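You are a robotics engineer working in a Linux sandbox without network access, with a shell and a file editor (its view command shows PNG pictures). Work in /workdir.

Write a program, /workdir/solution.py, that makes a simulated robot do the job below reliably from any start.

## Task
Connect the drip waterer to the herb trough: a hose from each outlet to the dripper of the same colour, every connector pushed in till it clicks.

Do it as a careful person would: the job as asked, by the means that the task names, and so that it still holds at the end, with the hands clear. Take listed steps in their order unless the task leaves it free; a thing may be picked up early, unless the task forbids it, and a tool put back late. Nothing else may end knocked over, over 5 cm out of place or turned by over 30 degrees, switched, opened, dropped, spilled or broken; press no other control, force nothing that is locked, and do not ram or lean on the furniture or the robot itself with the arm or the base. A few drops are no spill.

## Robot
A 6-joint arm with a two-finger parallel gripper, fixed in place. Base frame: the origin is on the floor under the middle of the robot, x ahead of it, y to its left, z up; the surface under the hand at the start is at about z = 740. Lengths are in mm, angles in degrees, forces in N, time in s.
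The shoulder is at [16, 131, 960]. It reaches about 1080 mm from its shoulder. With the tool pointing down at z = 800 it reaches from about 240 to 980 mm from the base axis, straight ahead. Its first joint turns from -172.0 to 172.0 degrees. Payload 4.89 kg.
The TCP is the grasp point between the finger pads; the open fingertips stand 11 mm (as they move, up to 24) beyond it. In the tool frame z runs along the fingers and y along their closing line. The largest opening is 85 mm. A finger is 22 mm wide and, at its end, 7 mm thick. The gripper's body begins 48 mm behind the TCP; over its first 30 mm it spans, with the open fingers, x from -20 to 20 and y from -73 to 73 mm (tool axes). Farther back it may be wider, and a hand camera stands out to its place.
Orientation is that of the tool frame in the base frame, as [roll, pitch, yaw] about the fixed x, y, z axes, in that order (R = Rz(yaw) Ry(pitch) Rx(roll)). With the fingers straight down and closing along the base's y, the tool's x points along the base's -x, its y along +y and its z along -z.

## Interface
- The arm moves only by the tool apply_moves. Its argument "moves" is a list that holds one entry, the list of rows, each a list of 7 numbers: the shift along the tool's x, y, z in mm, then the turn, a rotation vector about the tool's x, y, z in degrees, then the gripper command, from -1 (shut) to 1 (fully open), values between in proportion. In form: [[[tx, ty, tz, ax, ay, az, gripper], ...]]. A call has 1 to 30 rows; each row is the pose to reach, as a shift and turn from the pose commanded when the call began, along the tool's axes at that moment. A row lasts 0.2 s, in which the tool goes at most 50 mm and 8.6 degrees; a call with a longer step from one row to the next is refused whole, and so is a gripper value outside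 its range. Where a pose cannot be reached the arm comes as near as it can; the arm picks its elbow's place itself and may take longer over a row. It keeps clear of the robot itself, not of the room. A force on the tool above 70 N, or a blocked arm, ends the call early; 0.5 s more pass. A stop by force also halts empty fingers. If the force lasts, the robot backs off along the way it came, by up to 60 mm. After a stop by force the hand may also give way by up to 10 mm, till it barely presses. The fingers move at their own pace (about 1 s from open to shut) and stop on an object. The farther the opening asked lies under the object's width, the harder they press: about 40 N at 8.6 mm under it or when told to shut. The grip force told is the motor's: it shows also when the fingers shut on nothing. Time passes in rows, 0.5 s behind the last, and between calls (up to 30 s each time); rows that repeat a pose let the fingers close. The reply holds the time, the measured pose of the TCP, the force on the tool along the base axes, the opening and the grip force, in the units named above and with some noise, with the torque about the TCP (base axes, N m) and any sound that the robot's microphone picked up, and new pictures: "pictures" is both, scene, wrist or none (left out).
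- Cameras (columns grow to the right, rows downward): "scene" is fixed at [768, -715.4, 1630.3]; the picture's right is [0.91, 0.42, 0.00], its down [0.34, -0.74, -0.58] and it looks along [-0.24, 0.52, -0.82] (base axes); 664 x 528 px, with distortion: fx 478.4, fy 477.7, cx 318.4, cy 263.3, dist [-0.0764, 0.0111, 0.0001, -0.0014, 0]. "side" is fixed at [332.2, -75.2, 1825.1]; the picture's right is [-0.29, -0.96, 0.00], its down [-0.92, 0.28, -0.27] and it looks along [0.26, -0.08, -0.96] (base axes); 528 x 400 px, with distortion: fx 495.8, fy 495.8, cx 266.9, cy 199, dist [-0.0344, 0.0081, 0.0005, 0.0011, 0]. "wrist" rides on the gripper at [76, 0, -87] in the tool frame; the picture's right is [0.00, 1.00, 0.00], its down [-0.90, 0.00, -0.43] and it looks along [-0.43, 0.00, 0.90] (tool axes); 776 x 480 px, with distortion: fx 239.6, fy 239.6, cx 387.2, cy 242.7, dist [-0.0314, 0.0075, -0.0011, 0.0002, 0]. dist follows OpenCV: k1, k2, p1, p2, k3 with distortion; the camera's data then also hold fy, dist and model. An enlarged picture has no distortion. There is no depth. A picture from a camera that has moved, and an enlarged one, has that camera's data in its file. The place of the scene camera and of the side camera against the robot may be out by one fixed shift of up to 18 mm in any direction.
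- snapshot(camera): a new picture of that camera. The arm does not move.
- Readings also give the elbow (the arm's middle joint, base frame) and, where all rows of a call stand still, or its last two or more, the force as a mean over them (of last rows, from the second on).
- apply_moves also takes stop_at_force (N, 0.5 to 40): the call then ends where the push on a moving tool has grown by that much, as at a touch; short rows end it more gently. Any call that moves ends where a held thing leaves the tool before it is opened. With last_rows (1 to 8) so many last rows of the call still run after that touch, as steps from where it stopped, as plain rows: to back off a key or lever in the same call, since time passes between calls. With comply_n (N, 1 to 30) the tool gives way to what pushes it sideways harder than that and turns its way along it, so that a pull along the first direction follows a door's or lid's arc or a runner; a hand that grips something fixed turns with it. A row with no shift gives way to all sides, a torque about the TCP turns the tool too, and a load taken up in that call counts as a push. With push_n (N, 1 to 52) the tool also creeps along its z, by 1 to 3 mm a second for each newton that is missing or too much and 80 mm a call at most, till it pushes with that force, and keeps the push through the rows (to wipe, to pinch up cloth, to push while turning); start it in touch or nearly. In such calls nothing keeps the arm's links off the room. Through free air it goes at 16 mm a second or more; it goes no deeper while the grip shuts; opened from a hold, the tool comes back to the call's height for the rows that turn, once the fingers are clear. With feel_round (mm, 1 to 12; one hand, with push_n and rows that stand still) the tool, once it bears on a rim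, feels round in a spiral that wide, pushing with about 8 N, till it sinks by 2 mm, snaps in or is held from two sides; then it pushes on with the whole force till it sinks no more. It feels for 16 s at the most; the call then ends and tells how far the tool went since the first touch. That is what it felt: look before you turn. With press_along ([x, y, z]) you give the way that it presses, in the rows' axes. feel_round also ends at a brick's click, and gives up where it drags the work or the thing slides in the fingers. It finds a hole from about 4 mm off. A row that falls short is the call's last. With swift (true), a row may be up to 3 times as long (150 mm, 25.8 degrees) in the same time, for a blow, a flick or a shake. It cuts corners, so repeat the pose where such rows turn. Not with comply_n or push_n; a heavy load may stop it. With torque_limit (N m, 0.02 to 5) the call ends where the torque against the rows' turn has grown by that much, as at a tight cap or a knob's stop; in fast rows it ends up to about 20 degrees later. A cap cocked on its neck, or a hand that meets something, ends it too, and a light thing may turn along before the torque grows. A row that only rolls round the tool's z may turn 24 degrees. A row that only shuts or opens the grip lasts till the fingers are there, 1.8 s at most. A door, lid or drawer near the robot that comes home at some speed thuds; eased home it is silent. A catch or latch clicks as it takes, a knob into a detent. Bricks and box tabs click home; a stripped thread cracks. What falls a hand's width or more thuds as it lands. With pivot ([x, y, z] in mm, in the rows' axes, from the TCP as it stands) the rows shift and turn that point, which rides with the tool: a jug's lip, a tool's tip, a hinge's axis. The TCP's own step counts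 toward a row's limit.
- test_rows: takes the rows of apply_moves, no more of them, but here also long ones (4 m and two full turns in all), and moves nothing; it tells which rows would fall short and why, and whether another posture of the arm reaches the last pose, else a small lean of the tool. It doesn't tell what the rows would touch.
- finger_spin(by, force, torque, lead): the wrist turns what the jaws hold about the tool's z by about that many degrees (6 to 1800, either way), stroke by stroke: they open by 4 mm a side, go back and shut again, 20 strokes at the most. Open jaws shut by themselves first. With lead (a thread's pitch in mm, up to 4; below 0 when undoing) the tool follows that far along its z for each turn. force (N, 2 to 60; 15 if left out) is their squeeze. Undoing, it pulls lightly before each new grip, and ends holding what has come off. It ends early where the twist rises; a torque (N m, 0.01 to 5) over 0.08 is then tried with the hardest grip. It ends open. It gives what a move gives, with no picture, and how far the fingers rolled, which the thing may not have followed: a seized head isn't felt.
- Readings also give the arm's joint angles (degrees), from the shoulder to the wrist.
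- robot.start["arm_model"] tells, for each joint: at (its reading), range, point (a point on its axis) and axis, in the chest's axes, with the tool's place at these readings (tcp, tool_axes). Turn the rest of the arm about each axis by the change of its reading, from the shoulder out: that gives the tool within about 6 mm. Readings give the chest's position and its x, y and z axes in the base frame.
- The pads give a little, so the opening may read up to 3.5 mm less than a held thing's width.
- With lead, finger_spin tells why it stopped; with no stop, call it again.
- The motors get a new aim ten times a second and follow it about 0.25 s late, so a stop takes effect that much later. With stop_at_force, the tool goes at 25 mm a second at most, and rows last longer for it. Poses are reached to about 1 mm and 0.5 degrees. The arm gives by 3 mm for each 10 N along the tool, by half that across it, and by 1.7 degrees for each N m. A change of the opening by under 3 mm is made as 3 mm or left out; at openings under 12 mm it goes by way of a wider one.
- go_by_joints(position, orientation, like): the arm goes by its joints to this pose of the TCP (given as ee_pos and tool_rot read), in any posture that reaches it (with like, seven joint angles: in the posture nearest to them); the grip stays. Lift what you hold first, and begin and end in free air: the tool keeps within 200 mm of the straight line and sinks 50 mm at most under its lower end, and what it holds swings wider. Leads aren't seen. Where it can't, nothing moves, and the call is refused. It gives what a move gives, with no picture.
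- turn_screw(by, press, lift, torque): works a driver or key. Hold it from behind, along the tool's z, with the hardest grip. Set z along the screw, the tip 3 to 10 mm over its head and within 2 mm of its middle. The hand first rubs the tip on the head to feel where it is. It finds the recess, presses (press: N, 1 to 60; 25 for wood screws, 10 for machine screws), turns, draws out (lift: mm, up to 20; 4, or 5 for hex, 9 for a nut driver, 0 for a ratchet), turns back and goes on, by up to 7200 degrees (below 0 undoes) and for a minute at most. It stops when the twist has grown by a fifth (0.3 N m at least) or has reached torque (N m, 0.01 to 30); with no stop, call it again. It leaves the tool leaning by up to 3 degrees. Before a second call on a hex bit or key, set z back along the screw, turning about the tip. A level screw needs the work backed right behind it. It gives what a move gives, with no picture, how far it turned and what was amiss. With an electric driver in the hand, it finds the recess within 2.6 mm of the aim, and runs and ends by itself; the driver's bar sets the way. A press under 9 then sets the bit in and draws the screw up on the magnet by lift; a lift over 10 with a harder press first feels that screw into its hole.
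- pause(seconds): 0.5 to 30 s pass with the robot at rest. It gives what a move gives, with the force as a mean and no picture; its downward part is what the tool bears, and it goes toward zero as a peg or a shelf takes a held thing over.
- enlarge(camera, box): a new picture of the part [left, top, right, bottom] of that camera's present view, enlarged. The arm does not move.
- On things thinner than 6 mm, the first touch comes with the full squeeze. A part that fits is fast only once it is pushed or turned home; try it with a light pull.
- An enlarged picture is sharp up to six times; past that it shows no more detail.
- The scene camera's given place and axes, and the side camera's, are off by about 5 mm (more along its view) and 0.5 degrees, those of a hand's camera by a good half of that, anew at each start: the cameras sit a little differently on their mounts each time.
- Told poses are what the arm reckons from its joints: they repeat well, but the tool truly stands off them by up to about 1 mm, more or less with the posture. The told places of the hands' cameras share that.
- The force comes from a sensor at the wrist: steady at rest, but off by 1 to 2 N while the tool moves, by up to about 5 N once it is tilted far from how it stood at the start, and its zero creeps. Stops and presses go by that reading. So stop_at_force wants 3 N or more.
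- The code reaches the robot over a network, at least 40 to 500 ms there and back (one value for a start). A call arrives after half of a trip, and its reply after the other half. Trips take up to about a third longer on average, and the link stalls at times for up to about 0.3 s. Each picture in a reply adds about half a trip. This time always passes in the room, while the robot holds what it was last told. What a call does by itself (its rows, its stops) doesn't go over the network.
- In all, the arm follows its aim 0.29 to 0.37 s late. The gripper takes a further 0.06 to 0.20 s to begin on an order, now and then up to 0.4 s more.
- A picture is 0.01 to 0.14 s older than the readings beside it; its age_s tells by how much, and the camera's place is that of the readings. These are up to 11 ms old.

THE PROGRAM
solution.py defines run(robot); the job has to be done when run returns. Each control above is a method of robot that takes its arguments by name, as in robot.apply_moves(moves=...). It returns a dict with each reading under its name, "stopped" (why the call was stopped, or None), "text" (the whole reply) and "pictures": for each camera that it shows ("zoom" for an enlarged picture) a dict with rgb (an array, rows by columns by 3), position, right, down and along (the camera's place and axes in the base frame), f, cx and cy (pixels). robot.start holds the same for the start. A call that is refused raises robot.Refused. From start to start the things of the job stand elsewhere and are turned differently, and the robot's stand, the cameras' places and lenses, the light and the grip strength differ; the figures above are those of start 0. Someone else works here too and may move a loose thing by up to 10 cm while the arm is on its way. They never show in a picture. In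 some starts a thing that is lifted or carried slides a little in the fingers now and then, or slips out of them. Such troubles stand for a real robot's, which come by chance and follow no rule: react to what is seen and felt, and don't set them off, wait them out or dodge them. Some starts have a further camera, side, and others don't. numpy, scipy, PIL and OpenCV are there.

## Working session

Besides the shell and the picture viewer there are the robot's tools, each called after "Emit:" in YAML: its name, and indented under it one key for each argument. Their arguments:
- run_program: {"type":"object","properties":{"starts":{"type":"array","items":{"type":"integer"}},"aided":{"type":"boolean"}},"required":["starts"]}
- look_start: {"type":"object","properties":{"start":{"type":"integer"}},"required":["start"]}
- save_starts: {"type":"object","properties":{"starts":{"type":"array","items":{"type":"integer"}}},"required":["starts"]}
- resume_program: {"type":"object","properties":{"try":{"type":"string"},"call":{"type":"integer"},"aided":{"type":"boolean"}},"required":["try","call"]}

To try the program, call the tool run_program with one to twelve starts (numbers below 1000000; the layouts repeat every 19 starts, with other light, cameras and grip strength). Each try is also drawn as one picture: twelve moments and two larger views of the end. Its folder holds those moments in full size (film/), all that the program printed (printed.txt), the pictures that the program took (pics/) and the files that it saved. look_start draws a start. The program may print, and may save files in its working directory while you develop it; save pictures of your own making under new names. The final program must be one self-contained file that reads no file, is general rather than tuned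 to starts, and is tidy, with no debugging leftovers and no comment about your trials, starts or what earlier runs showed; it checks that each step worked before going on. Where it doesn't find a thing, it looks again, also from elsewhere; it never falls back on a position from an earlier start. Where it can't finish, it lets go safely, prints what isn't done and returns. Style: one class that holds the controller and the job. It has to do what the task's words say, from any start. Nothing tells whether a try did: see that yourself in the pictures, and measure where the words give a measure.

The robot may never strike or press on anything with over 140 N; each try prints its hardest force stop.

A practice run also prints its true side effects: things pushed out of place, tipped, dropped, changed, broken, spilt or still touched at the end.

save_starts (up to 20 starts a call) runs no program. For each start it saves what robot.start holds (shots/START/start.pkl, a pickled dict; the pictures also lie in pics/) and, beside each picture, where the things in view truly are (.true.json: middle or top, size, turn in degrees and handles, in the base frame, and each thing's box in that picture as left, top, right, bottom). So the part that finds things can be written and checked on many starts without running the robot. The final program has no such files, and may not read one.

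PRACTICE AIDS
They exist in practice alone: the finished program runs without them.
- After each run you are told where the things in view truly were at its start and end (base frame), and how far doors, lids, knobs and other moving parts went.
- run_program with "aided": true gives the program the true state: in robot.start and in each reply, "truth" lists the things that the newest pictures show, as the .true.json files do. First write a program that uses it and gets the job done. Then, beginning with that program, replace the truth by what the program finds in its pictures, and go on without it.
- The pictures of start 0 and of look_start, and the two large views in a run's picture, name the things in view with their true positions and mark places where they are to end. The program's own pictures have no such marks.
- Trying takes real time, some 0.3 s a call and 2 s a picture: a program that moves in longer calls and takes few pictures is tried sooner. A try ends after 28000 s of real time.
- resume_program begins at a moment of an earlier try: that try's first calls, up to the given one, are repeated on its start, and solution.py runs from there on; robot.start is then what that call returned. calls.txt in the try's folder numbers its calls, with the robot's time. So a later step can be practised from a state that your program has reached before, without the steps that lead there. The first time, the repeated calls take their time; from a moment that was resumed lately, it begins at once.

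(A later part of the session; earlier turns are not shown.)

```bash
cd /workdir; sed -n 980,1440p dev/core.py; cat dev/hooks.py; cat dev/mk.sh; cat dev/lg4.sh
```

```text
        passed = (np.abs(x) < PAD_HALF + 4) & (z > -10) & (z < FINGER_END + 4)
        gaps = np.array([np.where(passed & (side * y > 8), side * y, 99).min(-1) for side in (-1, 1)])
        left, right = np.clip((OPENING + 3 - gaps) / 2, 0, 11.5)
        positions = positions + (left - right)[..., None] * turns[..., 1]
        cost = (cost.min(0) + self.way_costs(positions, turns, hoses).min(0) + 0.3 * np.abs(LEANS - 35)[:, None]
                + 25 * ramp(gaps.min(0), 19, 12))
        for position, turn in self.failed:
            apart = norm(positions - position, axis=-1) / 40 + norm(turns - turn, axis=(2, 3)) / 0.8
            cost += 20 * np.exp(-apart ** 2)
        return positions - sunk, turns, cost

    def best_pair(self, grips, seats, extra):
        """(Cost, grip pose, pose at the socket) of the best two poses of the same lean, and the latter's way round."""
        first, last = (self.joints(*poses[:2])[0] for poses in (grips, seats))
        moved = np.nan_to_num(np.abs(first[:, :, None] - last[:, None]))
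        cost = (grips[2][:, :, None] + seats[2][:, None] + extra
                + 0.015 * moved.sum(-1) + np.maximum(moved[..., 5] - 170, 0))
        lean, grip, seat = np.unravel_index(cost.argmin(), cost.shape)
        poses = (grips[0][lean, grip], grips[1][lean, grip]), (seats[0][lean, seat], seats[1][lean, seat])
        return (cost.min(), *poses), seat

    def landing(self, socket, flop, heading):
        """(Cost, place, detour) of the best landing for the free end of a hose that flops over from a socket."""
        places = socket + (DETOURS[:, None] / 2 + LANDINGS) @ [flop, heading]
        places[..., 2] = self.top - OUTLET_HEIGHT + TIP
        axis = unit(-UP - 0.25 * flop)
        headings = across(swung(flop, UP, np.arange(60, 301, 15)), axis)
        poses = grip_pose(places[:, :, None, None], axis, headings, np.array([[30], [35], [42]]), 0.0)
        rigid, soft = self.room(*poses, list(self.hoses.values()))
        middle, axes = self.row_frame(OUTLETS)
        cost = 100 / (1 + 2 * ((rigid > 1.5) & (soft > 0)).sum((2, 3))) + np.maximum((middle - places) @ axes[:, 0], 0)
        course = np.linspace(socket, places.mean(1), 9)[4:, :, None, :2]
        over_sockets = ramp(norm(course - self.sockets[..., :2].reshape(-1, 2), axis=-1).min((0, 2)), 32, 20)
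        cost = cost.mean(1) + 0.5 * norm(DETOURS, axis=1) + 40 * over_sockets
        return cost.min(), places[cost.argmin()].mean(0), DETOURS[cost.argmin()] @ [flop, heading]

    def crossing(self, points):
        """How near points come to lying under or over a plugged hose, from 0 to 1."""
        if not self.hoses:
            return np.zeros(points.shape[:-1])
        return ramp(cKDTree(np.concatenate(list(self.hoses.values()))[:, :2]).query(points[..., :2])[0], 45, 10)

    def scarce(self, colour, place):
        """Whether the loose hoses on a place's side of the waterer are all needed by other colours."""
        middle, axes = self.row_frame(OUTLETS)
        places = np.array([place] + [connector[0] for connector, _ in self.spares])
        side, *sides = np.sign((places - middle) @ axes[:, 1])
        wanted = np.sign(self.ranks().sum(0))[~self.filled.any(0) & (np.arange(5) != colour)]
        return sides.count(side) <= 2 * (wanted == side).sum()

    def raised(self, connector, hose):
        """Whether a loose hose lies on top of something."""
        return max(connector[0][2], hose[:, 2].max()) > self.top - OUTLET_HEIGHT + 30

    def in_the_way(self, hose):
        """Whether a loose hose lies where others are to run."""
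        return cdist(hose[:, :2], np.linspace(*self.sockets[..., :2], 6).reshape(-1, 2)).min() < 45

    def plan_first(self, colour, ends):
        """For each loose end, the best way to plug it in so that the hose's other end lands where it can be taken."""
        arches, plans = list(self.hoses.values()), [[] for _ in ends]
        grips = [self.grips(connector, self.around(colour, hose)) for connector, hose in ends]
        for row, socket in enumerate(self.sockets[:, colour]):
            seats = self.grips((socket + BODY * UP, -UP), arches)
            for side in 1, -1:
                landings = [self.landing(socket, side * turn[:, 1], across(turn[:, 2], UP))
                            if cost < np.inf else (cost, socket, UP)
                            for turn, cost in zip(seats[1][0], seats[2].min(0))]
                awkward, places, detours = map(np.array, zip(*landings))
                for (connector, hose), grip, options in zip(ends, grips, plans):
                    twist = np.abs(carry_yaws(connector, grip, seats))
                    curl = side * grip[1][0, :, :, 1] @ (hose.mean(0) - connector[0])
                    jostles = any(norm(other[0] - hose[-1]) < 50 and not same_hose(its, hose)
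                                  for other, its in self.spares)
                    cost = (awkward + 90 * self.crossing(np.linspace(hose[-1], places, 20)).max(0) + 12 * jostles
                            + 70 * self.scarce(colour, connector[0]) + 120 * self.raised(connector, hose)
                            + np.where(curl >= 0, 0, np.inf)[:, None] + 0.03 * twist + 0.2 * np.maximum(twist - 100, 0)
                            + np.interp(norm(connector[0] - socket), [25, 35, 635], [-300, 0, 40]))
                    pair, way = self.best_pair(grip, seats, cost)
                    options.append(Plan(*pair, row, connector, hose, places[way], detours[way]))
        return [min(options, key=lambda plan: plan.cost) for options in plans]

    def plan_second(self, colour, ends):
        """For each place of a hose's free end, the best way to plug it in without winding the hose round the hand."""
        row, others, plans = self.filled[:, colour].argmin(), self.others(colour), []
        plugged, socket = self.sockets[[1 - row, row], colour]
        seats = self.grips((socket + BODY * UP, -UP), others)
        for connector, hose in ends:
            grips = self.grips(connector, self.around(colour, hose))
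            twist, towards = carry_yaws(connector, grips, seats), plugged - connector[0]
            before = yaw_between(-grips[1][..., 2], towards)[..., None] % 360
            after = before + yaw_between(towards, plugged - socket) - twist
            wound = sum(np.maximum(np.abs(bearing - 180) - 120, 0) for bearing in (before, after))
            cost = (0.03 * np.abs(after - before) + 0.05 * np.abs(after - 180) + 0.3 * wound
                    + 0.5 * np.maximum(LEANS - 35, 0)[:, None, None] + 65 * ramp(angle(connector[1], -UP), 55, 75))
            plans.append(Plan(*self.best_pair(grips, seats, cost)[0], row, connector, hose))
        return plans

    def better_places(self, colour, connector, hose):
        """A loose end as it would be on the free places beside the waterer: standing if its hose is plugged in."""
        middle, axes = self.row_frame(OUTLETS)
        boots, options = self.sockets[self.filled[:, colour], colour] + (BODY + BOOT) * UP, []
        taken = np.concatenate(self.around(colour, hose)[:-1] + [np.zeros((1, 3))])
        lying = across(connector[1] - 0.3 * abs(connector[1][2]) * axes[:, 0], UP)
        other_end = np.copysign(40, np.cross(UP, lying) @ (hose[-1] - hose[0])) * np.cross(UP, lying) - BOOT * lying
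        for place in middle + PARKING @ axes.T - OUTLET_HEIGHT * UP:
            if len(boots):
                moved = place + TIP * UP, -UP
                shape = u_shape(moved, boots[0])
                effort = np.interp(norm((place - boots[0])[:2]), [140, 240], [0, 20], right=np.inf)
            else:
                moved = place + 7 * UP, lying
                shape = u_shape(moved, moved[0] + other_end)
                unfit = (self.clearance(shape + 20 * UP) < 5) | ((shape - middle) @ axes[:, 0] < -70)
                unfit |= cdist(shape, taken).min(1) < 15
                effort = 0.8 * unfit.sum() if self.raised(connector, hose) else 0.2 * unfit.sum() + 25
            change = norm(moved[0] - connector[0]) + angle(moved[1], connector[1])
            free = self.clearance(place + 50 * UP) > 30 and cdist([place[:2]], taken[:, :2]).min() > 35
            if free and change > 40 and effort < np.inf:
                options.append((effort + 0.1 * change, (moved, shape)))
        return sorted(options, key=lambda option: option[0])[:6]

    def plan_laying(self, colour, end, moved):
        """(Cost, point of the hose, grip pose, last pose) of the best hold for taking a loose end to a new place."""
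        plans, others = [], self.others(colour)
        for at, sign in itertools.product(range(0, min(len(end[1]) - 2, 31), 6), (1, -1)):
            (middle, axis), (place, way) = piece(*end, at), piece(*moved, at)
            if at and any(cdist([middle], hose).min() < 12 for hose in others):
                continue
            positions, turns, costs = self.grips((middle, sign * axis), self.around(colour, end[1], at))
            change = Rotation.align_vectors([way], [axis])[0].as_matrix()
            goals = np.where(np.isfinite(costs)[..., None], place + (positions - middle) @ change.T, np.nan)
            for short in 2, 35:  # the hand may have to let go a little above the place
                total = (costs + self.way_costs(goals + (short + 8) * UP, change @ turns, others).min(0)
                         + 0.5 * (at + short) + 0.1 * angle(axis, way))
                best = np.unravel_index(total.argmin(), total.shape)
                grip, goal = (positions[best], turns[best]), (goals[best] + short * UP, change @ turns[best])
                plans.append((total[best], at, grip, goal))
        return min(plans, key=lambda plan: plan[0])

    def carry_way(self, start, goal, held):
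        """The way that takes a held connector straight to a goal, yawing the short way round if the joints allow."""
        pitch = Rotation.align_vectors([goal[1] @ held[1]], [start[1] @ held[1]])[0].as_rotvec()
        yaw = Rotation.from_matrix(goal[1] @ (Rotation.from_rotvec(pitch).as_matrix() @ start[1]).T).as_rotvec()[2]
        first, last = (position + turn @ held[0] for position, turn in (start, goal))
        for yaw in yaw, yaw - np.copysign(2 * np.pi, yaw):
            def way(share):
                change = Rotation.from_rotvec(share * yaw * UP) * Rotation.from_rotvec(share * pitch)
                turns = change.as_matrix() @ start[1]
                return first + share * (last - first) - turns @ held[0], turns
            poses = way(np.linspace(0, 1, 60)[:, None])
            if self.reaches(*poses).all() and np.abs(np.diff(self.joints(*poses)[0], axis=0)).max() < 30:
                return way
        return None

    # ---------------------------------------------------------------- handling a connector

    def holding(self):
        return self.opening == 0 and 10.5 < self.reply["width"] < 17

    def approach(self, grip, hoses):
        """Brings the open fingers to just before a grip pose."""
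        before, near = self.backed_off(grip, hoses), grip[0] - BACK_OFFS[0] * grip[1][:, 2]
        self.opening = OPENING
        if not (self.travel(*self.highest(*before)) and self.descend(*before)
                and self.go(near, step=5, stop_at_force=9)):
            raise Trouble("the hand met something on its way to a hose", grip)
        self.settle()

    def pinch(self, grip):
        """Goes on to a grip pose and shuts the fingers."""
        self.go(*grip, step=5, rest=1, stop_at_force=7)
        if norm(self.aim[0] - grip[0]) > 7:
            raise Trouble("the fingers met something beside a hose", grip)
        self.set_opening(0)
        self.trail = [self.aim]

    def take(self, connector, grip, hoses):
        """Grips a connector, if it still is where it was seen; gives it in the tool frame."""
        self.approach(grip, hoses)
        shift = refit_connector(self.enlarge(connector[0], 45), *connector)
        if shift is None:
            raise Trouble("a connector is not to be seen where it was", grip)
        if norm(shift) > 9:
            raise Trouble("a connector is no longer where it was seen")
        self.pinch((grip[0] + shift, grip[1]))
        if not self.holding():
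            raise Trouble("the fingers missed a connector", grip)
        return self.check_hold(((connector[0] + shift - self.pose[0]) @ self.pose[1], connector[1] @ self.pose[1]))

    def draw_clear(self, held):
        """Draws a held connector away from any wall beside it, whose rim might catch it on its way up."""
        position, turn = self.aim
        steps = np.multiply.outer([0, 12, 24, 36], swung(EAST, UP, ROUNDS)).reshape(-1, 3)
        points = position + (held[0] + np.outer([TIP, 0, -BOOT], held[1])) @ turn.T + 25 * UP
        tight = np.maximum(8 - self.clearance(points + steps[:, None]).min(1), 0)
        rigid = np.nan_to_num(self.room(position + steps + 8 * UP, turn, [])[0], nan=-99)
        step = steps[(tight + np.maximum(3 - rigid, 0) + 0.1 * norm(steps, axis=1)).argmin()]
        if step.any():
            self.go(position + step + 4 * UP, step=3, stop_at_force=6)

    def lay_aside(self, colour, end, moved, at, grip, goal):
        """Takes a loose end to a new place by its connector or its hose, lifting it no more than is needed."""
        self.approach(grip, self.around(colour, end[1], at))
        self.pinch(grip)
        if self.reply["width"] < 2:
            raise Trouble("the fingers missed a hose", grip)
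        if not at:
            self.draw_clear(((end[0][0] - grip[0]) @ grip[1], end[0][1] @ grip[1]))
        positions, turns = straight(grip, goal)(np.linspace(0, 1, 12)[:, None])
        levels = max(grip[0][2], goal[0][2]) + np.array([12, 50, 90, 130, 190])[:, None, None]
        positions, slack = positions * [1, 1, 0] + levels * UP, BOOT + TRACE_STEP * at
        trailing = np.linspace(end[0][0], moved[0][0], 12)
        trailing = trailing + np.maximum(levels - slack - TIP - trailing[:, 2:], 12) * UP
        costs = self.pose_costs(positions, turns, self.others(colour)) + 0.004 * levels[..., 0]
        costs += np.clip(10 - self.clearance(trailing), 0, 20)
        for socket in self.sockets[self.filled[:, colour], colour]:
            costs += np.maximum(norm(positions - socket, axis=-1) + slack - HOSE_LENGTH, 0)
        way = positions[np.nan_to_num(costs, nan=99, posinf=99).sum(1).argmin()]
        if self.go(np.append(self.aim[0][:2], way[0, 2]), step=5, stop_at_force=6):
            self.go(way[-1], goal[1], step=5, stop_at_force=6)
        self.go(np.append(self.aim[0][:2], goal[0][2]), step=4, stop_at_force=4)
        self.let_go(self.others(colour))
        self.free_ends[colour] = moved[0][0]

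    def check_hold(self, held):
        """Sees how the connector sits in the fingers."""
        if not self.holding():
            raise Trouble("a connector slipped out of the fingers")
        seen, met = self.fit_held(self.enlarge(self.pose[0] + self.pose[1] @ (held[0] + 1.5 * held[1]), 31), held)
        held = held[0] * [1, 0, 1], unit(held[1] * [1, 0, 1])
< truncated lines 232-300 >
...d = position[2] - self.pose[0][2] > 3
                if entered and self.force[2] > zero + 4 and self.push_home(zero, position[2] - 15, heading):
                    return
                self.go(position + 2 * UP, step=8)
                if entered:
                    sunk += 1
                    break
            self.go(*holding_pose(held, heading, socket + HOVER * UP), step=8)
            self.settle()
            if sunk > 1:
                break
        raise Trouble("a connector did not click in", self.aim)

    def push_home(self, zero, floor, heading):
        """Pushes an entered connector on; if it binds, leans on it a little from either side."""
        entered = self.aim[0]
        for ahead in 2, -2, 0:
            if self.press(zero + 29, floor):
                return True
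            self.go(entered + ahead * heading, step=3, rest=2)
        return False

    def let_go(self, hoses):
        """Opens the fingers and draws the hand back and up, out from under any hose that catches it."""
        self.go(*self.pose, rest=1)
        self.set_opening(OPENING)
        self.go(*self.backed_off(self.aim, hoses), step=3, stop_at_force=4)
        for swing in 0, 70, -70, 130, -130, 180:
            if not self.reply["stopped"]:
                self.go(*self.highest(*self.aim), step=4, stop_at_force=4)
            if not self.reply["stopped"]:
                break
            if self.room(self.aim[0][None] - 25 * UP, self.aim[1][None], [])[0] > 5:
                self.go(self.aim[0] - 25 * UP, step=5, stop_at_force=4)
            self.go(self.aim[0] + 60 * swung(across(-self.aim[1][:, 2], UP), UP, swing), step=3, stop_at_force=4)

    def recover(self):
        """Takes what the hand holds back the way it came, sets it down and gets the hand clear."""
        if self.opening == 0 and self.reply["width"] > 3:
            apart = [norm(position - self.aim[0]) + 100 * norm(turn - self.aim[1]) for position, turn in self.trail]
            back = self.trail[max(np.argmin(apart) - 1, 0)::-1]
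            if not self.follow(paced(straight(self.aim, back[0]), 8) + back, stop_at_force=10):
                self.go(np.append(self.aim[0][:2], self.top - OUTLET_HEIGHT), step=2, stop_at_force=4)
        if self.aim[0][2] < self.top + CLEAR_HEIGHT - 60 or self.opening == 0:
            self.let_go(list(self.hoses.values()))

    # ---------------------------------------------------------------- the job

    def order(self):
        """The colours: first any in the middle of both rows, which needs room, then each side from its outer outlet."""
        ranks = self.ranks()
        at_an_end = np.abs(ranks).max(0) == 2
        side = np.sign(ranks.sum(0)) * (-1 if ranks[DRIPPERS, ~at_an_end].sum() > 0 else 1)
        return np.lexsort((-np.abs(ranks[OUTLETS]), side, at_an_end))

    def colour_name(self, colour):
        hue = 360 * colorsys.rgb_to_hsv(*self.colours[OUTLETS, colour] / self.white)[0]
        return min(HUES, key=lambda name: abs((HUES[name] - hue + 180) % 360 - 180))

    def plug(self, colour, plan):
        """Takes a connector, brings it to its socket and clicks it in."""
        others, socket, heading = self.others(colour), self.sockets[plan.row, colour], across(plan.seat[1][:, 2], UP)
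        held = self.take(plan.connector, plan.grip, self.around(colour, plan.hose))
        hover, turn = holding_pose(held, heading, socket + HOVER * UP)
        self.check_room(hover, turn)
        self.draw_clear(held)
        if plan.landing is None:
            self.carry(held, [(hover, turn)], others, tether=self.sockets[1 - plan.row, colour] + (BODY + BOOT) * UP)
        else:
            hang = held[0] + ((plan.landing - plan.detour / 2 - socket) * [1, 1, 0] - HANG * UP) @ turn
            goals = hover + TOUCH_DOWN * UP + plan.detour, hover + TOUCH_DOWN * UP, hover
            self.carry(held, [(goal, turn) for goal in goals], others, hang=hang)
        view = self.enlarge(socket, 30)
        if angle(view["position"] - socket, UP) < 72 and self.bareness(view, plan.row, colour) < 0.25:
            raise Trouble("a socket is covered or no longer where it was seen", plan.seat)
        self.insert(held, heading, socket)
        self.filled[plan.row, colour], self.layings = True, 0
        self.let_go(others)

    def choose(self, colour, ends, planner):
        """The best plan for any of these loose ends; where that is awkward, an end is laid elsewhere instead."""
        best = min(planner(colour, ends), key=lambda plan: plan.cost)
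        if best.cost > AWKWARD:
            moves = [(effort, end, moved) for end in ends for effort, moved in self.better_places(colour, *end)]
            plans = planner(colour, [moved for _, _, moved in moves])
            costs = [plan.cost + move[0] + 10 + 20 * self.layings for plan, move in zip(plans, moves)]
            least, laying = best.cost, None
            for i in np.argsort(costs)[:4]:
                if costs[i] < least:
                    cost, *hold = self.plan_laying(colour, *moves[i][1:])
                    if costs[i] + 0.5 * cost < least:
                        least, laying = costs[i] + 0.5 * cost, (*moves[i][1:], *hold)
            if laying:
                self.layings += 1
                self.lay_aside(colour, *laying)
                raise Trouble("a loose end had to be laid in a better place", laying[3])
        if best.cost == np.inf:
            raise Trouble("no loose end lies where it can be taken")
        return best

    def plug_first_end(self, colour):
        if not self.spares:
            self.find_spares()
        strays = [spare for spare in self.spares if self.in_the_way(spare[1])]
        plan = self.choose(colour, strays if strays and self.layings < 4 else self.spares, self.plan_first)
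        self.plug(colour, plan)
        self.spares = [spare for spare in self.spares if not same_hose(spare[1], plan.hose)]
        self.hoses[colour], self.free_ends[colour] = plan.landing[None], plan.landing

    def plug_second_end(self, colour):
        connector, hose = self.find_free_end(colour)
        self.hoses[colour], self.free_ends[colour] = hose, connector[0]
        self.plug(colour, self.choose(colour, [(connector, hose)], self.plan_second))
        self.inspect()

    def connect_all(self):
        """Works through the colours; one that keeps failing is left till the others are done."""
        order, failures = self.order(), np.zeros(5, int)
        while left := [colour for colour in order if not self.filled[:, colour].all() and failures[colour] < TRIES]:
            colour = min(left, key=lambda colour: failures[colour] >= PATIENCE)
            try:
                (self.plug_second_end if self.filled[:, colour].any() else self.plug_first_end)(colour)
            except Trouble as trouble:
                print(f"{self.colour_name(colour).capitalize()} hose: {trouble}; looking again.")
                failures[colour] += 1
                self.failed += trouble.poses
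                self.recover()
                if not self.filled[:, colour].any():
                    self.spares = []
                self.inspect()

    def report(self):
        if not self.sockets.any():
            print("Not done: no hose is connected.")
            return
        for colour in range(5):
            name = self.colour_name(colour)
            for row in np.flatnonzero(~self.filled[:, colour]):
                print(f"Not done: the {name} {('outlet', 'dripper')[row]} has no hose.")
            if self.filled[:, colour].all():
                doubt = "" if self.joined[colour] else ", but was not seen all along"
                print(f"The {name} hose has clicked in at both ends{doubt}.")

    def run(self):
        try:
            self.find_sockets()
            self.connect_all()
        except (Trouble, self.robot.Refused) as trouble:
            print(f"Stopping: {trouble}.")
            self.recover()
        self.report()


def run(robot):
    HoseJob(robot).run()


# ======================= development only
import pickle, time, traceback
np.set_printoptions(precision=1, suppress=True, linewidth=250, legacy='1.25')
Z = UP
CAP = 8; TMAX = 3000
LOG = open('log.txt', 'w')
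def say(*a): print(*a, file=LOG, flush=True)
class Spy:
    def __init__(s, robot): s.r = robot; s.start = robot.start; s.Refused = robot.Refused; s.n = 0; s.truth = None; s.loud = False; s.meta = open('meta.pkl', 'wb'); s.fmax = 0
    def __getattr__(s, name):
        def call(**kw):
            rep = getattr(s.r, name)(**kw); s.n += 1
            if rep.get('truth'): s.truth = rep['truth']
            if name == 'apply_moves':
                extra = [l for l in rep['text'].split('\n') if l.split(':')[0] not in ('time','ee_pos','tool_rot','ft_force','torque','width','finger_force','joint angles','elbow','chest position','chest axes',"joints allow a turn about the tool's z of",'mean force')]
                say(f'{"   " if extra or s.loud else "  ."}#{s.n} t{rep["time"]} p', np.array(rep['ee_pos']), 'F', rep.get('mean force', rep['ft_force']), 'w', rep['width'], 'q', np.round(rep['joint angles']).astype(int), extra or '')
            for c in rep.get('pictures', {}).values():
                c['id'] = s.n; d = {k: v for k, v in c.items() if k != 'rgb'}; d['truth'] = rep.get('truth'); pickle.dump(d, s.meta); s.meta.flush()
            return rep
        return call
def dump(job, name, **kw):
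    d = {k: v for k, v in vars(job).items() if k not in ('robot', 'reply', 'balls', 'rng')}; d['lens'] = {k: v for k, v in d['lens'].items() if k != 'picture'}; d['lens']['rgb'] = np.zeros(d['lens']['rgb'].shape[:2] + (0,))
    d['reply'] = {k: v for k, v in job.reply.items() if k != 'pictures'}
    pickle.dump((d, kw), open(f'{job.robot.n:04d}_{name}.pkl', 'wb'))
def ids(views): return [v['id'] for v in views]
class Dev(HoseJob):
    def __init__(s, robot):
        super().__init__(Spy(robot)); s.W, s.u, s.v = np.zeros(3), EAST, np.cross(Z, EAST)
    def bo(s, P): return np.stack([(P-s.W)@s.u, (P-s.W)@s.v, P[..., 2]], -1).round().astype(int)
    def hd(s, a): return int(round(np.degrees(np.arctan2(a@s.v, a@s.u))))
    def find_sockets(s):
        super().find_sockets(); s.W, A = s.row_frame(0); s.u, s.v = A[:, 0], np.cross(Z, A[:, 0]); s.say('shoulder', s.bo(s.shoulder))
    def say(s, *a): say(f'#{s.robot.n} t{s.reply["time"]:.0f}', *a)
    def near(s, m):
        ts = [t for t in s.robot.truth or [] if t['name'] == 'hose connector']
        if not ts: return ''
        t = min(ts, key=lambda t: np.linalg.norm(t['centre'] - m)); return f'err {(m - t["centre"]).round()} tilt {t["tilt"]}'
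    def survey(s, target, *a, **k):
        r = super().survey(target, *a, **k); dump(s, 'survey', target=target, views=[ids(x) for x in r]); s.say('survey', s.bo(target), len(r[0])); return r
    def note_spares(s, place):
        super().note_spares(place); s.say('spares', [(*s.bo(c[0]).tolist(), len(h) * 6) for c, h in s.spares])
    def find_connectors(s, *a):
        r = super().find_connectors(*a); s.say('cands', [(round(float(l), 2), round(float(m), 2)) for l, m, c in r]); return r
    def find_free_end(s, colour):
        (m, a), h = r = super().find_free_end(colour)
        s.say('B', s.bo(m), 'tilt %.0f' % angle(a, -Z), 'dir', s.hd(a), s.near(m + 1.5 * a), len(h) * 6 - 6, s.bo(h[::17]).tolist()); return r
    def inspect(s):
        super().inspect(); s.say('inspect', s.filled.astype(int).tolist(), s.joined.astype(int), {int(c): (len(h) * 6, *s.bo(h[len(h) // 2]).tolist()) for c, h in s.hoses.items()}); say('  sockets', (s.sockets.mean(1)), s.mount)
    def choose(s, colour, ends, planner):
        first = planner.__name__ == 'plan_first'; dump(s, 'plan1' if first else 'plan2', colour=colour, ends=ends); p = super().choose(colour, ends, planner)
        s.say('PLAN1' if first else 'PLAN2', s.colour_name(colour), 'OD'[p.row], 'from', s.bo(p.connector[0]), 'lean %.0f' % angle(p.grip[1][:, 2], p.connector[1]), 'g', s.hd(p.grip[1][:, 2]), 'h', s.hd(p.seat[1][:, 2]), *(('land', s.bo(p.landing)[:2], 'detour %.0f' % np.linalg.norm(p.detour)) if first else ()), 'cost %.0f' % p.cost); return p
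    def lay_aside(s, colour, end, moved, at, grip, goal):
        s.say('LAY', s.bo(end[0][0]), '->', s.bo(moved[0][0]), 'at', at, s.bo(grip[0]), 'g', s.hd(grip[1][:, 2])); super().lay_aside(colour, end, moved, at, grip, goal)
    def fit_held(s, view, held):
        dump(s, 'held', held=held, pic=view['id']); (m, a), met = r = super().fit_held(view, held)
        s.say('held', m, 'lean %.1f' % np.degrees(np.arctan2(a[0], a[2])), 'dtip', m + 23 * a - held[0] - 23 * held[1], 'met %.2f' % met, s.near(s.pose[0] + s.pose[1] @ (m + 1.5 * a))); return r
    def enlarge(s, target, radius):
        v = super().enlarge(target, radius)
        if radius == 45: dump(s, 'approach', pic=v['id'], target=target)
        return v
    def insert(s, *a):
        s.robot.loud = True; n = s.robot.n
        try: super().insert(*a); s.say('CLICK after', s.robot.n - n, 'calls')
        finally: s.robot.loud = False
    def recover(s):
        s.say('TROUBLE', traceback.format_exc().strip().split('\n')[-1].split('Trouble: ')[-1]); super().recover(); s.bad = getattr(s, 'bad', 0) + 1
        if s.bad >= CAP or s.reply["time"] > TMAX: s.inspect(); raise KeyboardInterrupt
    def track_row(s, views, row):
        r = super().track_row(views, row)
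        if r: s.say('ROW MOVED', row, s.bo(s.sockets[row]).tolist())
        return r
    def bareness(s, view, row, colour):
        r = super().bareness(view, row, colour); say(f'  bare #{view["id"]} {row} {colour} filled {s.filled[row, colour]} {r:.2f}'); return r
    def follow(s, poses, **k):
        r = super().follow(poses, **k)
        if not r: s.say('STOP in', '<'.join(f.name for f in traceback.extract_stack()[-2:-5:-1]), s.bo(s.pose[0]), s.force, str(s.reply['stopped'] or s.reply['text'].split('out of reach')[-1][37:90])[:50])
        return r
def run(robot):
    job = Dev(robot)
    try: job.run()
    except KeyboardInterrupt: job.say('CAPPED')
    except Exception: say('CRASH', traceback.format_exc()); raise
    job.say('END', job.filled.sum(), job.joined.sum(), 'cpu %.0f' % time.process_time())
cd /workdir; cat dev/core.py dev/hooks.py > solution.py; python3 -c "import ast;ast.parse(open('solution.py').read())"
# lg4.sh runs... : compact plan/landing/click log
for r in "$@"; do echo -n "${r##*start}: "; grep -v '^ ' $r/log.txt | grep 'TROUBLE\|LAY\|FAULT drop at\|PLAN\| B \|END\|CRASH\|CAPPED\|ROW\|Error\|CLICK\|STOP\|shoulder' | sed 's/^#\([0-9]*\) t[0-9]* //; s/TROUBLE /!/; s/a connector //; s/ lean / l/; s/ cost / c/; s/ detour 0//; s/ err.*//; s/  */ /g; s/\[ /[/g; s/PLAN2 \([a-z]*\) . from \[[^]]*\]/2/; s/PLAN1 /\n  /; s/from //; s/ dir.*//; s/FAULT drop at/DROP/; s/CLICK after \([0-9]*\) calls/k\1/; s/STOP in \([a-z_<]*\).*/S:\1/; s/follow<//; s/ g /g/; s/ h /h/' | paste -sd'|' | sed 's/||/\n/g' | cut -c1-${C:-2500}; done
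```

```bash
cd /workdir; sed -n 1208,1282p dev/core.py; cp dev/core.py dev/core_v11.py; sed -i 's/^CAP = 8; TMAX = 3000/CAP = 14; TMAX = 4000/' dev/hooks.py; sh dev/mk.sh
```

```text
            raise Trouble("a connector slipped out of the fingers")
        seen, met = self.fit_held(self.enlarge(self.pose[0] + self.pose[1] @ (held[0] + 1.5 * held[1]), 31), held)
        held = held[0] * [1, 0, 1], unit(held[1] * [1, 0, 1])
        slid = norm(seen[0] - held[0] + TIP * (seen[1] - held[1]))
        return seen if met > min(0.5 + 0.02 * slid, 0.76) else held

    def check_room(self, position, turn):
        if not self.room(position[None], turn, [])[0] > -6:
            raise Trouble("a connector has turned too far in the fingers", self.trail[0])

    def plan_carry(self, held, goal, hoses, tether, hang):
        """Two ways, up and across, that bring a held connector over a goal.

        The hose's other end is either plugged in at `tether` or dangles at `hang` in the tool frame.
        """
        position, turn = self.aim
        upright = Rotation.align_vectors([goal[1] @ held[1]], [turn @ held[1]])[0].as_matrix() @ turn
        first, last = position + turn @ held[0], goal[0] + goal[1] @ held[0]
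        tree = cKDTree(np.concatenate(hoses + [np.zeros((1, 3))]))
        plans, share = [], np.linspace(0, 1, 30)[:, None]
        levels = np.arange(max(first[2] + LIFT, last[2]), self.top + 420, 25)
        for level, tipped in itertools.product(levels, (upright, turn)):
            start = np.append(first[:2], level) - tipped @ held[0], tipped
            end = goal[0] + (level - last[2]) * UP, goal[1]
            ways = (straight((position + LIFT * UP, turn), start),
                    self.carry_way(start, end, held) or self.sweep(start, end, min(start[0][2], end[0][2])))
            positions, turns = (np.concatenate(both) for both in zip(ways[0](share[::3]), ways[1](share)))
            rigid, soft = self.room(positions, turns, hoses)
            tips, boots = (positions + turns @ (held[0] + along * held[1]) for along in (TIP, -BOOT))
            rigid = np.nan_to_num(np.minimum(rigid, self.clearance(tips) - 3), nan=-30)
            soft = np.minimum(soft, tree.query(tips)[0] - 8)[10:]
            cost = 10 * np.maximum(8 - rigid, 0).max() + 0.2 * np.clip(12 - soft, 0, 25).sum() + 0.03 * level
            if tether is not None:
                cost += 0.5 * max(norm(boots - tether, axis=1).max() - 0.72 * HOSE_LENGTH, 0)
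            if hang is not None:
                dangling = (positions + turns @ hang)[10:] - TIP * UP
                cost += np.maximum(20 - self.clearance(dangling), 0).clip(0, 30).max() + 8 * (tipped is turn)
                cost += 40 * (self.crossing(dangling) * (dangling[:, 2] < self.top + ARCH_HEIGHT)).max()
            plans.append((cost, ways))
        return min(plans, key=lambda plan: plan[0])[1]

    def carry(self, held, goals, hoses, tether=None, hang=None):
        """Lifts a held connector over what is in the way and lowers it to one goal after the other."""
        up, over = self.plan_carry(held, goals[0], hoses, tether, hang)
        rows = paced(straight(self.aim, up(0)), 12) + paced(up, 15, 5) + paced(over, 20, 4)
        self.trail += rows + [pose for leg in zip([rows[-1], *goals], goals) for pose in paced(straight(*leg), 12)]
        guard = {"stop_at_force": 6} if self.filled.any() else {}
        if not (self.follow(rows, **guard) and all(self.descend(*goal) for goal in goals)):
            raise Trouble("a connector was lost or stopped on its way", self.trail[0])
        self.settle()

    def press(self, force, floor):
        """Pushes down in short steps till a click is heard, the force is reached or the tool is down at a height."""
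        clicks = self.clicks
        while self.clicks == clicks and self.force[2] < force and min(self.pose[0][2], self.aim[0][2] + 15) > floor:
            if not self.go(self.aim[0] - 2.2 * UP, rest=2) or not self.holding():
                raise Trouble("a connector slipped while it was pushed")
        return self.clicks > clicks

    def insert(self, held, heading, socket):
        """Feels for the hole round the place where it was seen, then pushes the connector in till it clicks."""
        sideways, sunk = np.cross(UP, heading), 0
        for pecks in PECKS[:1], PECKS[:7], PECKS[7:]:
            held = self.check_hold(held)
            self.check_room(*holding_pose(held, heading, socket - BODY * UP))
            for ahead, aside in pecks:
                position, turn = holding_pose(held, heading, socket + ahead * heading + aside * sideways)
                self.go(position + 2 * UP, turn, step=8, rest=2)
                zero = self.force[2]
                if self.press(zero + 8, position[2] - 9):
                    return
                entered = position[2] - self.pose[0][2] > 3
                if entered and self.force[2] > zero + 4 and self.push_home(zero, position[2] - 15, heading):
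                    return
                self.go(position + 2 * UP, step=8)
```

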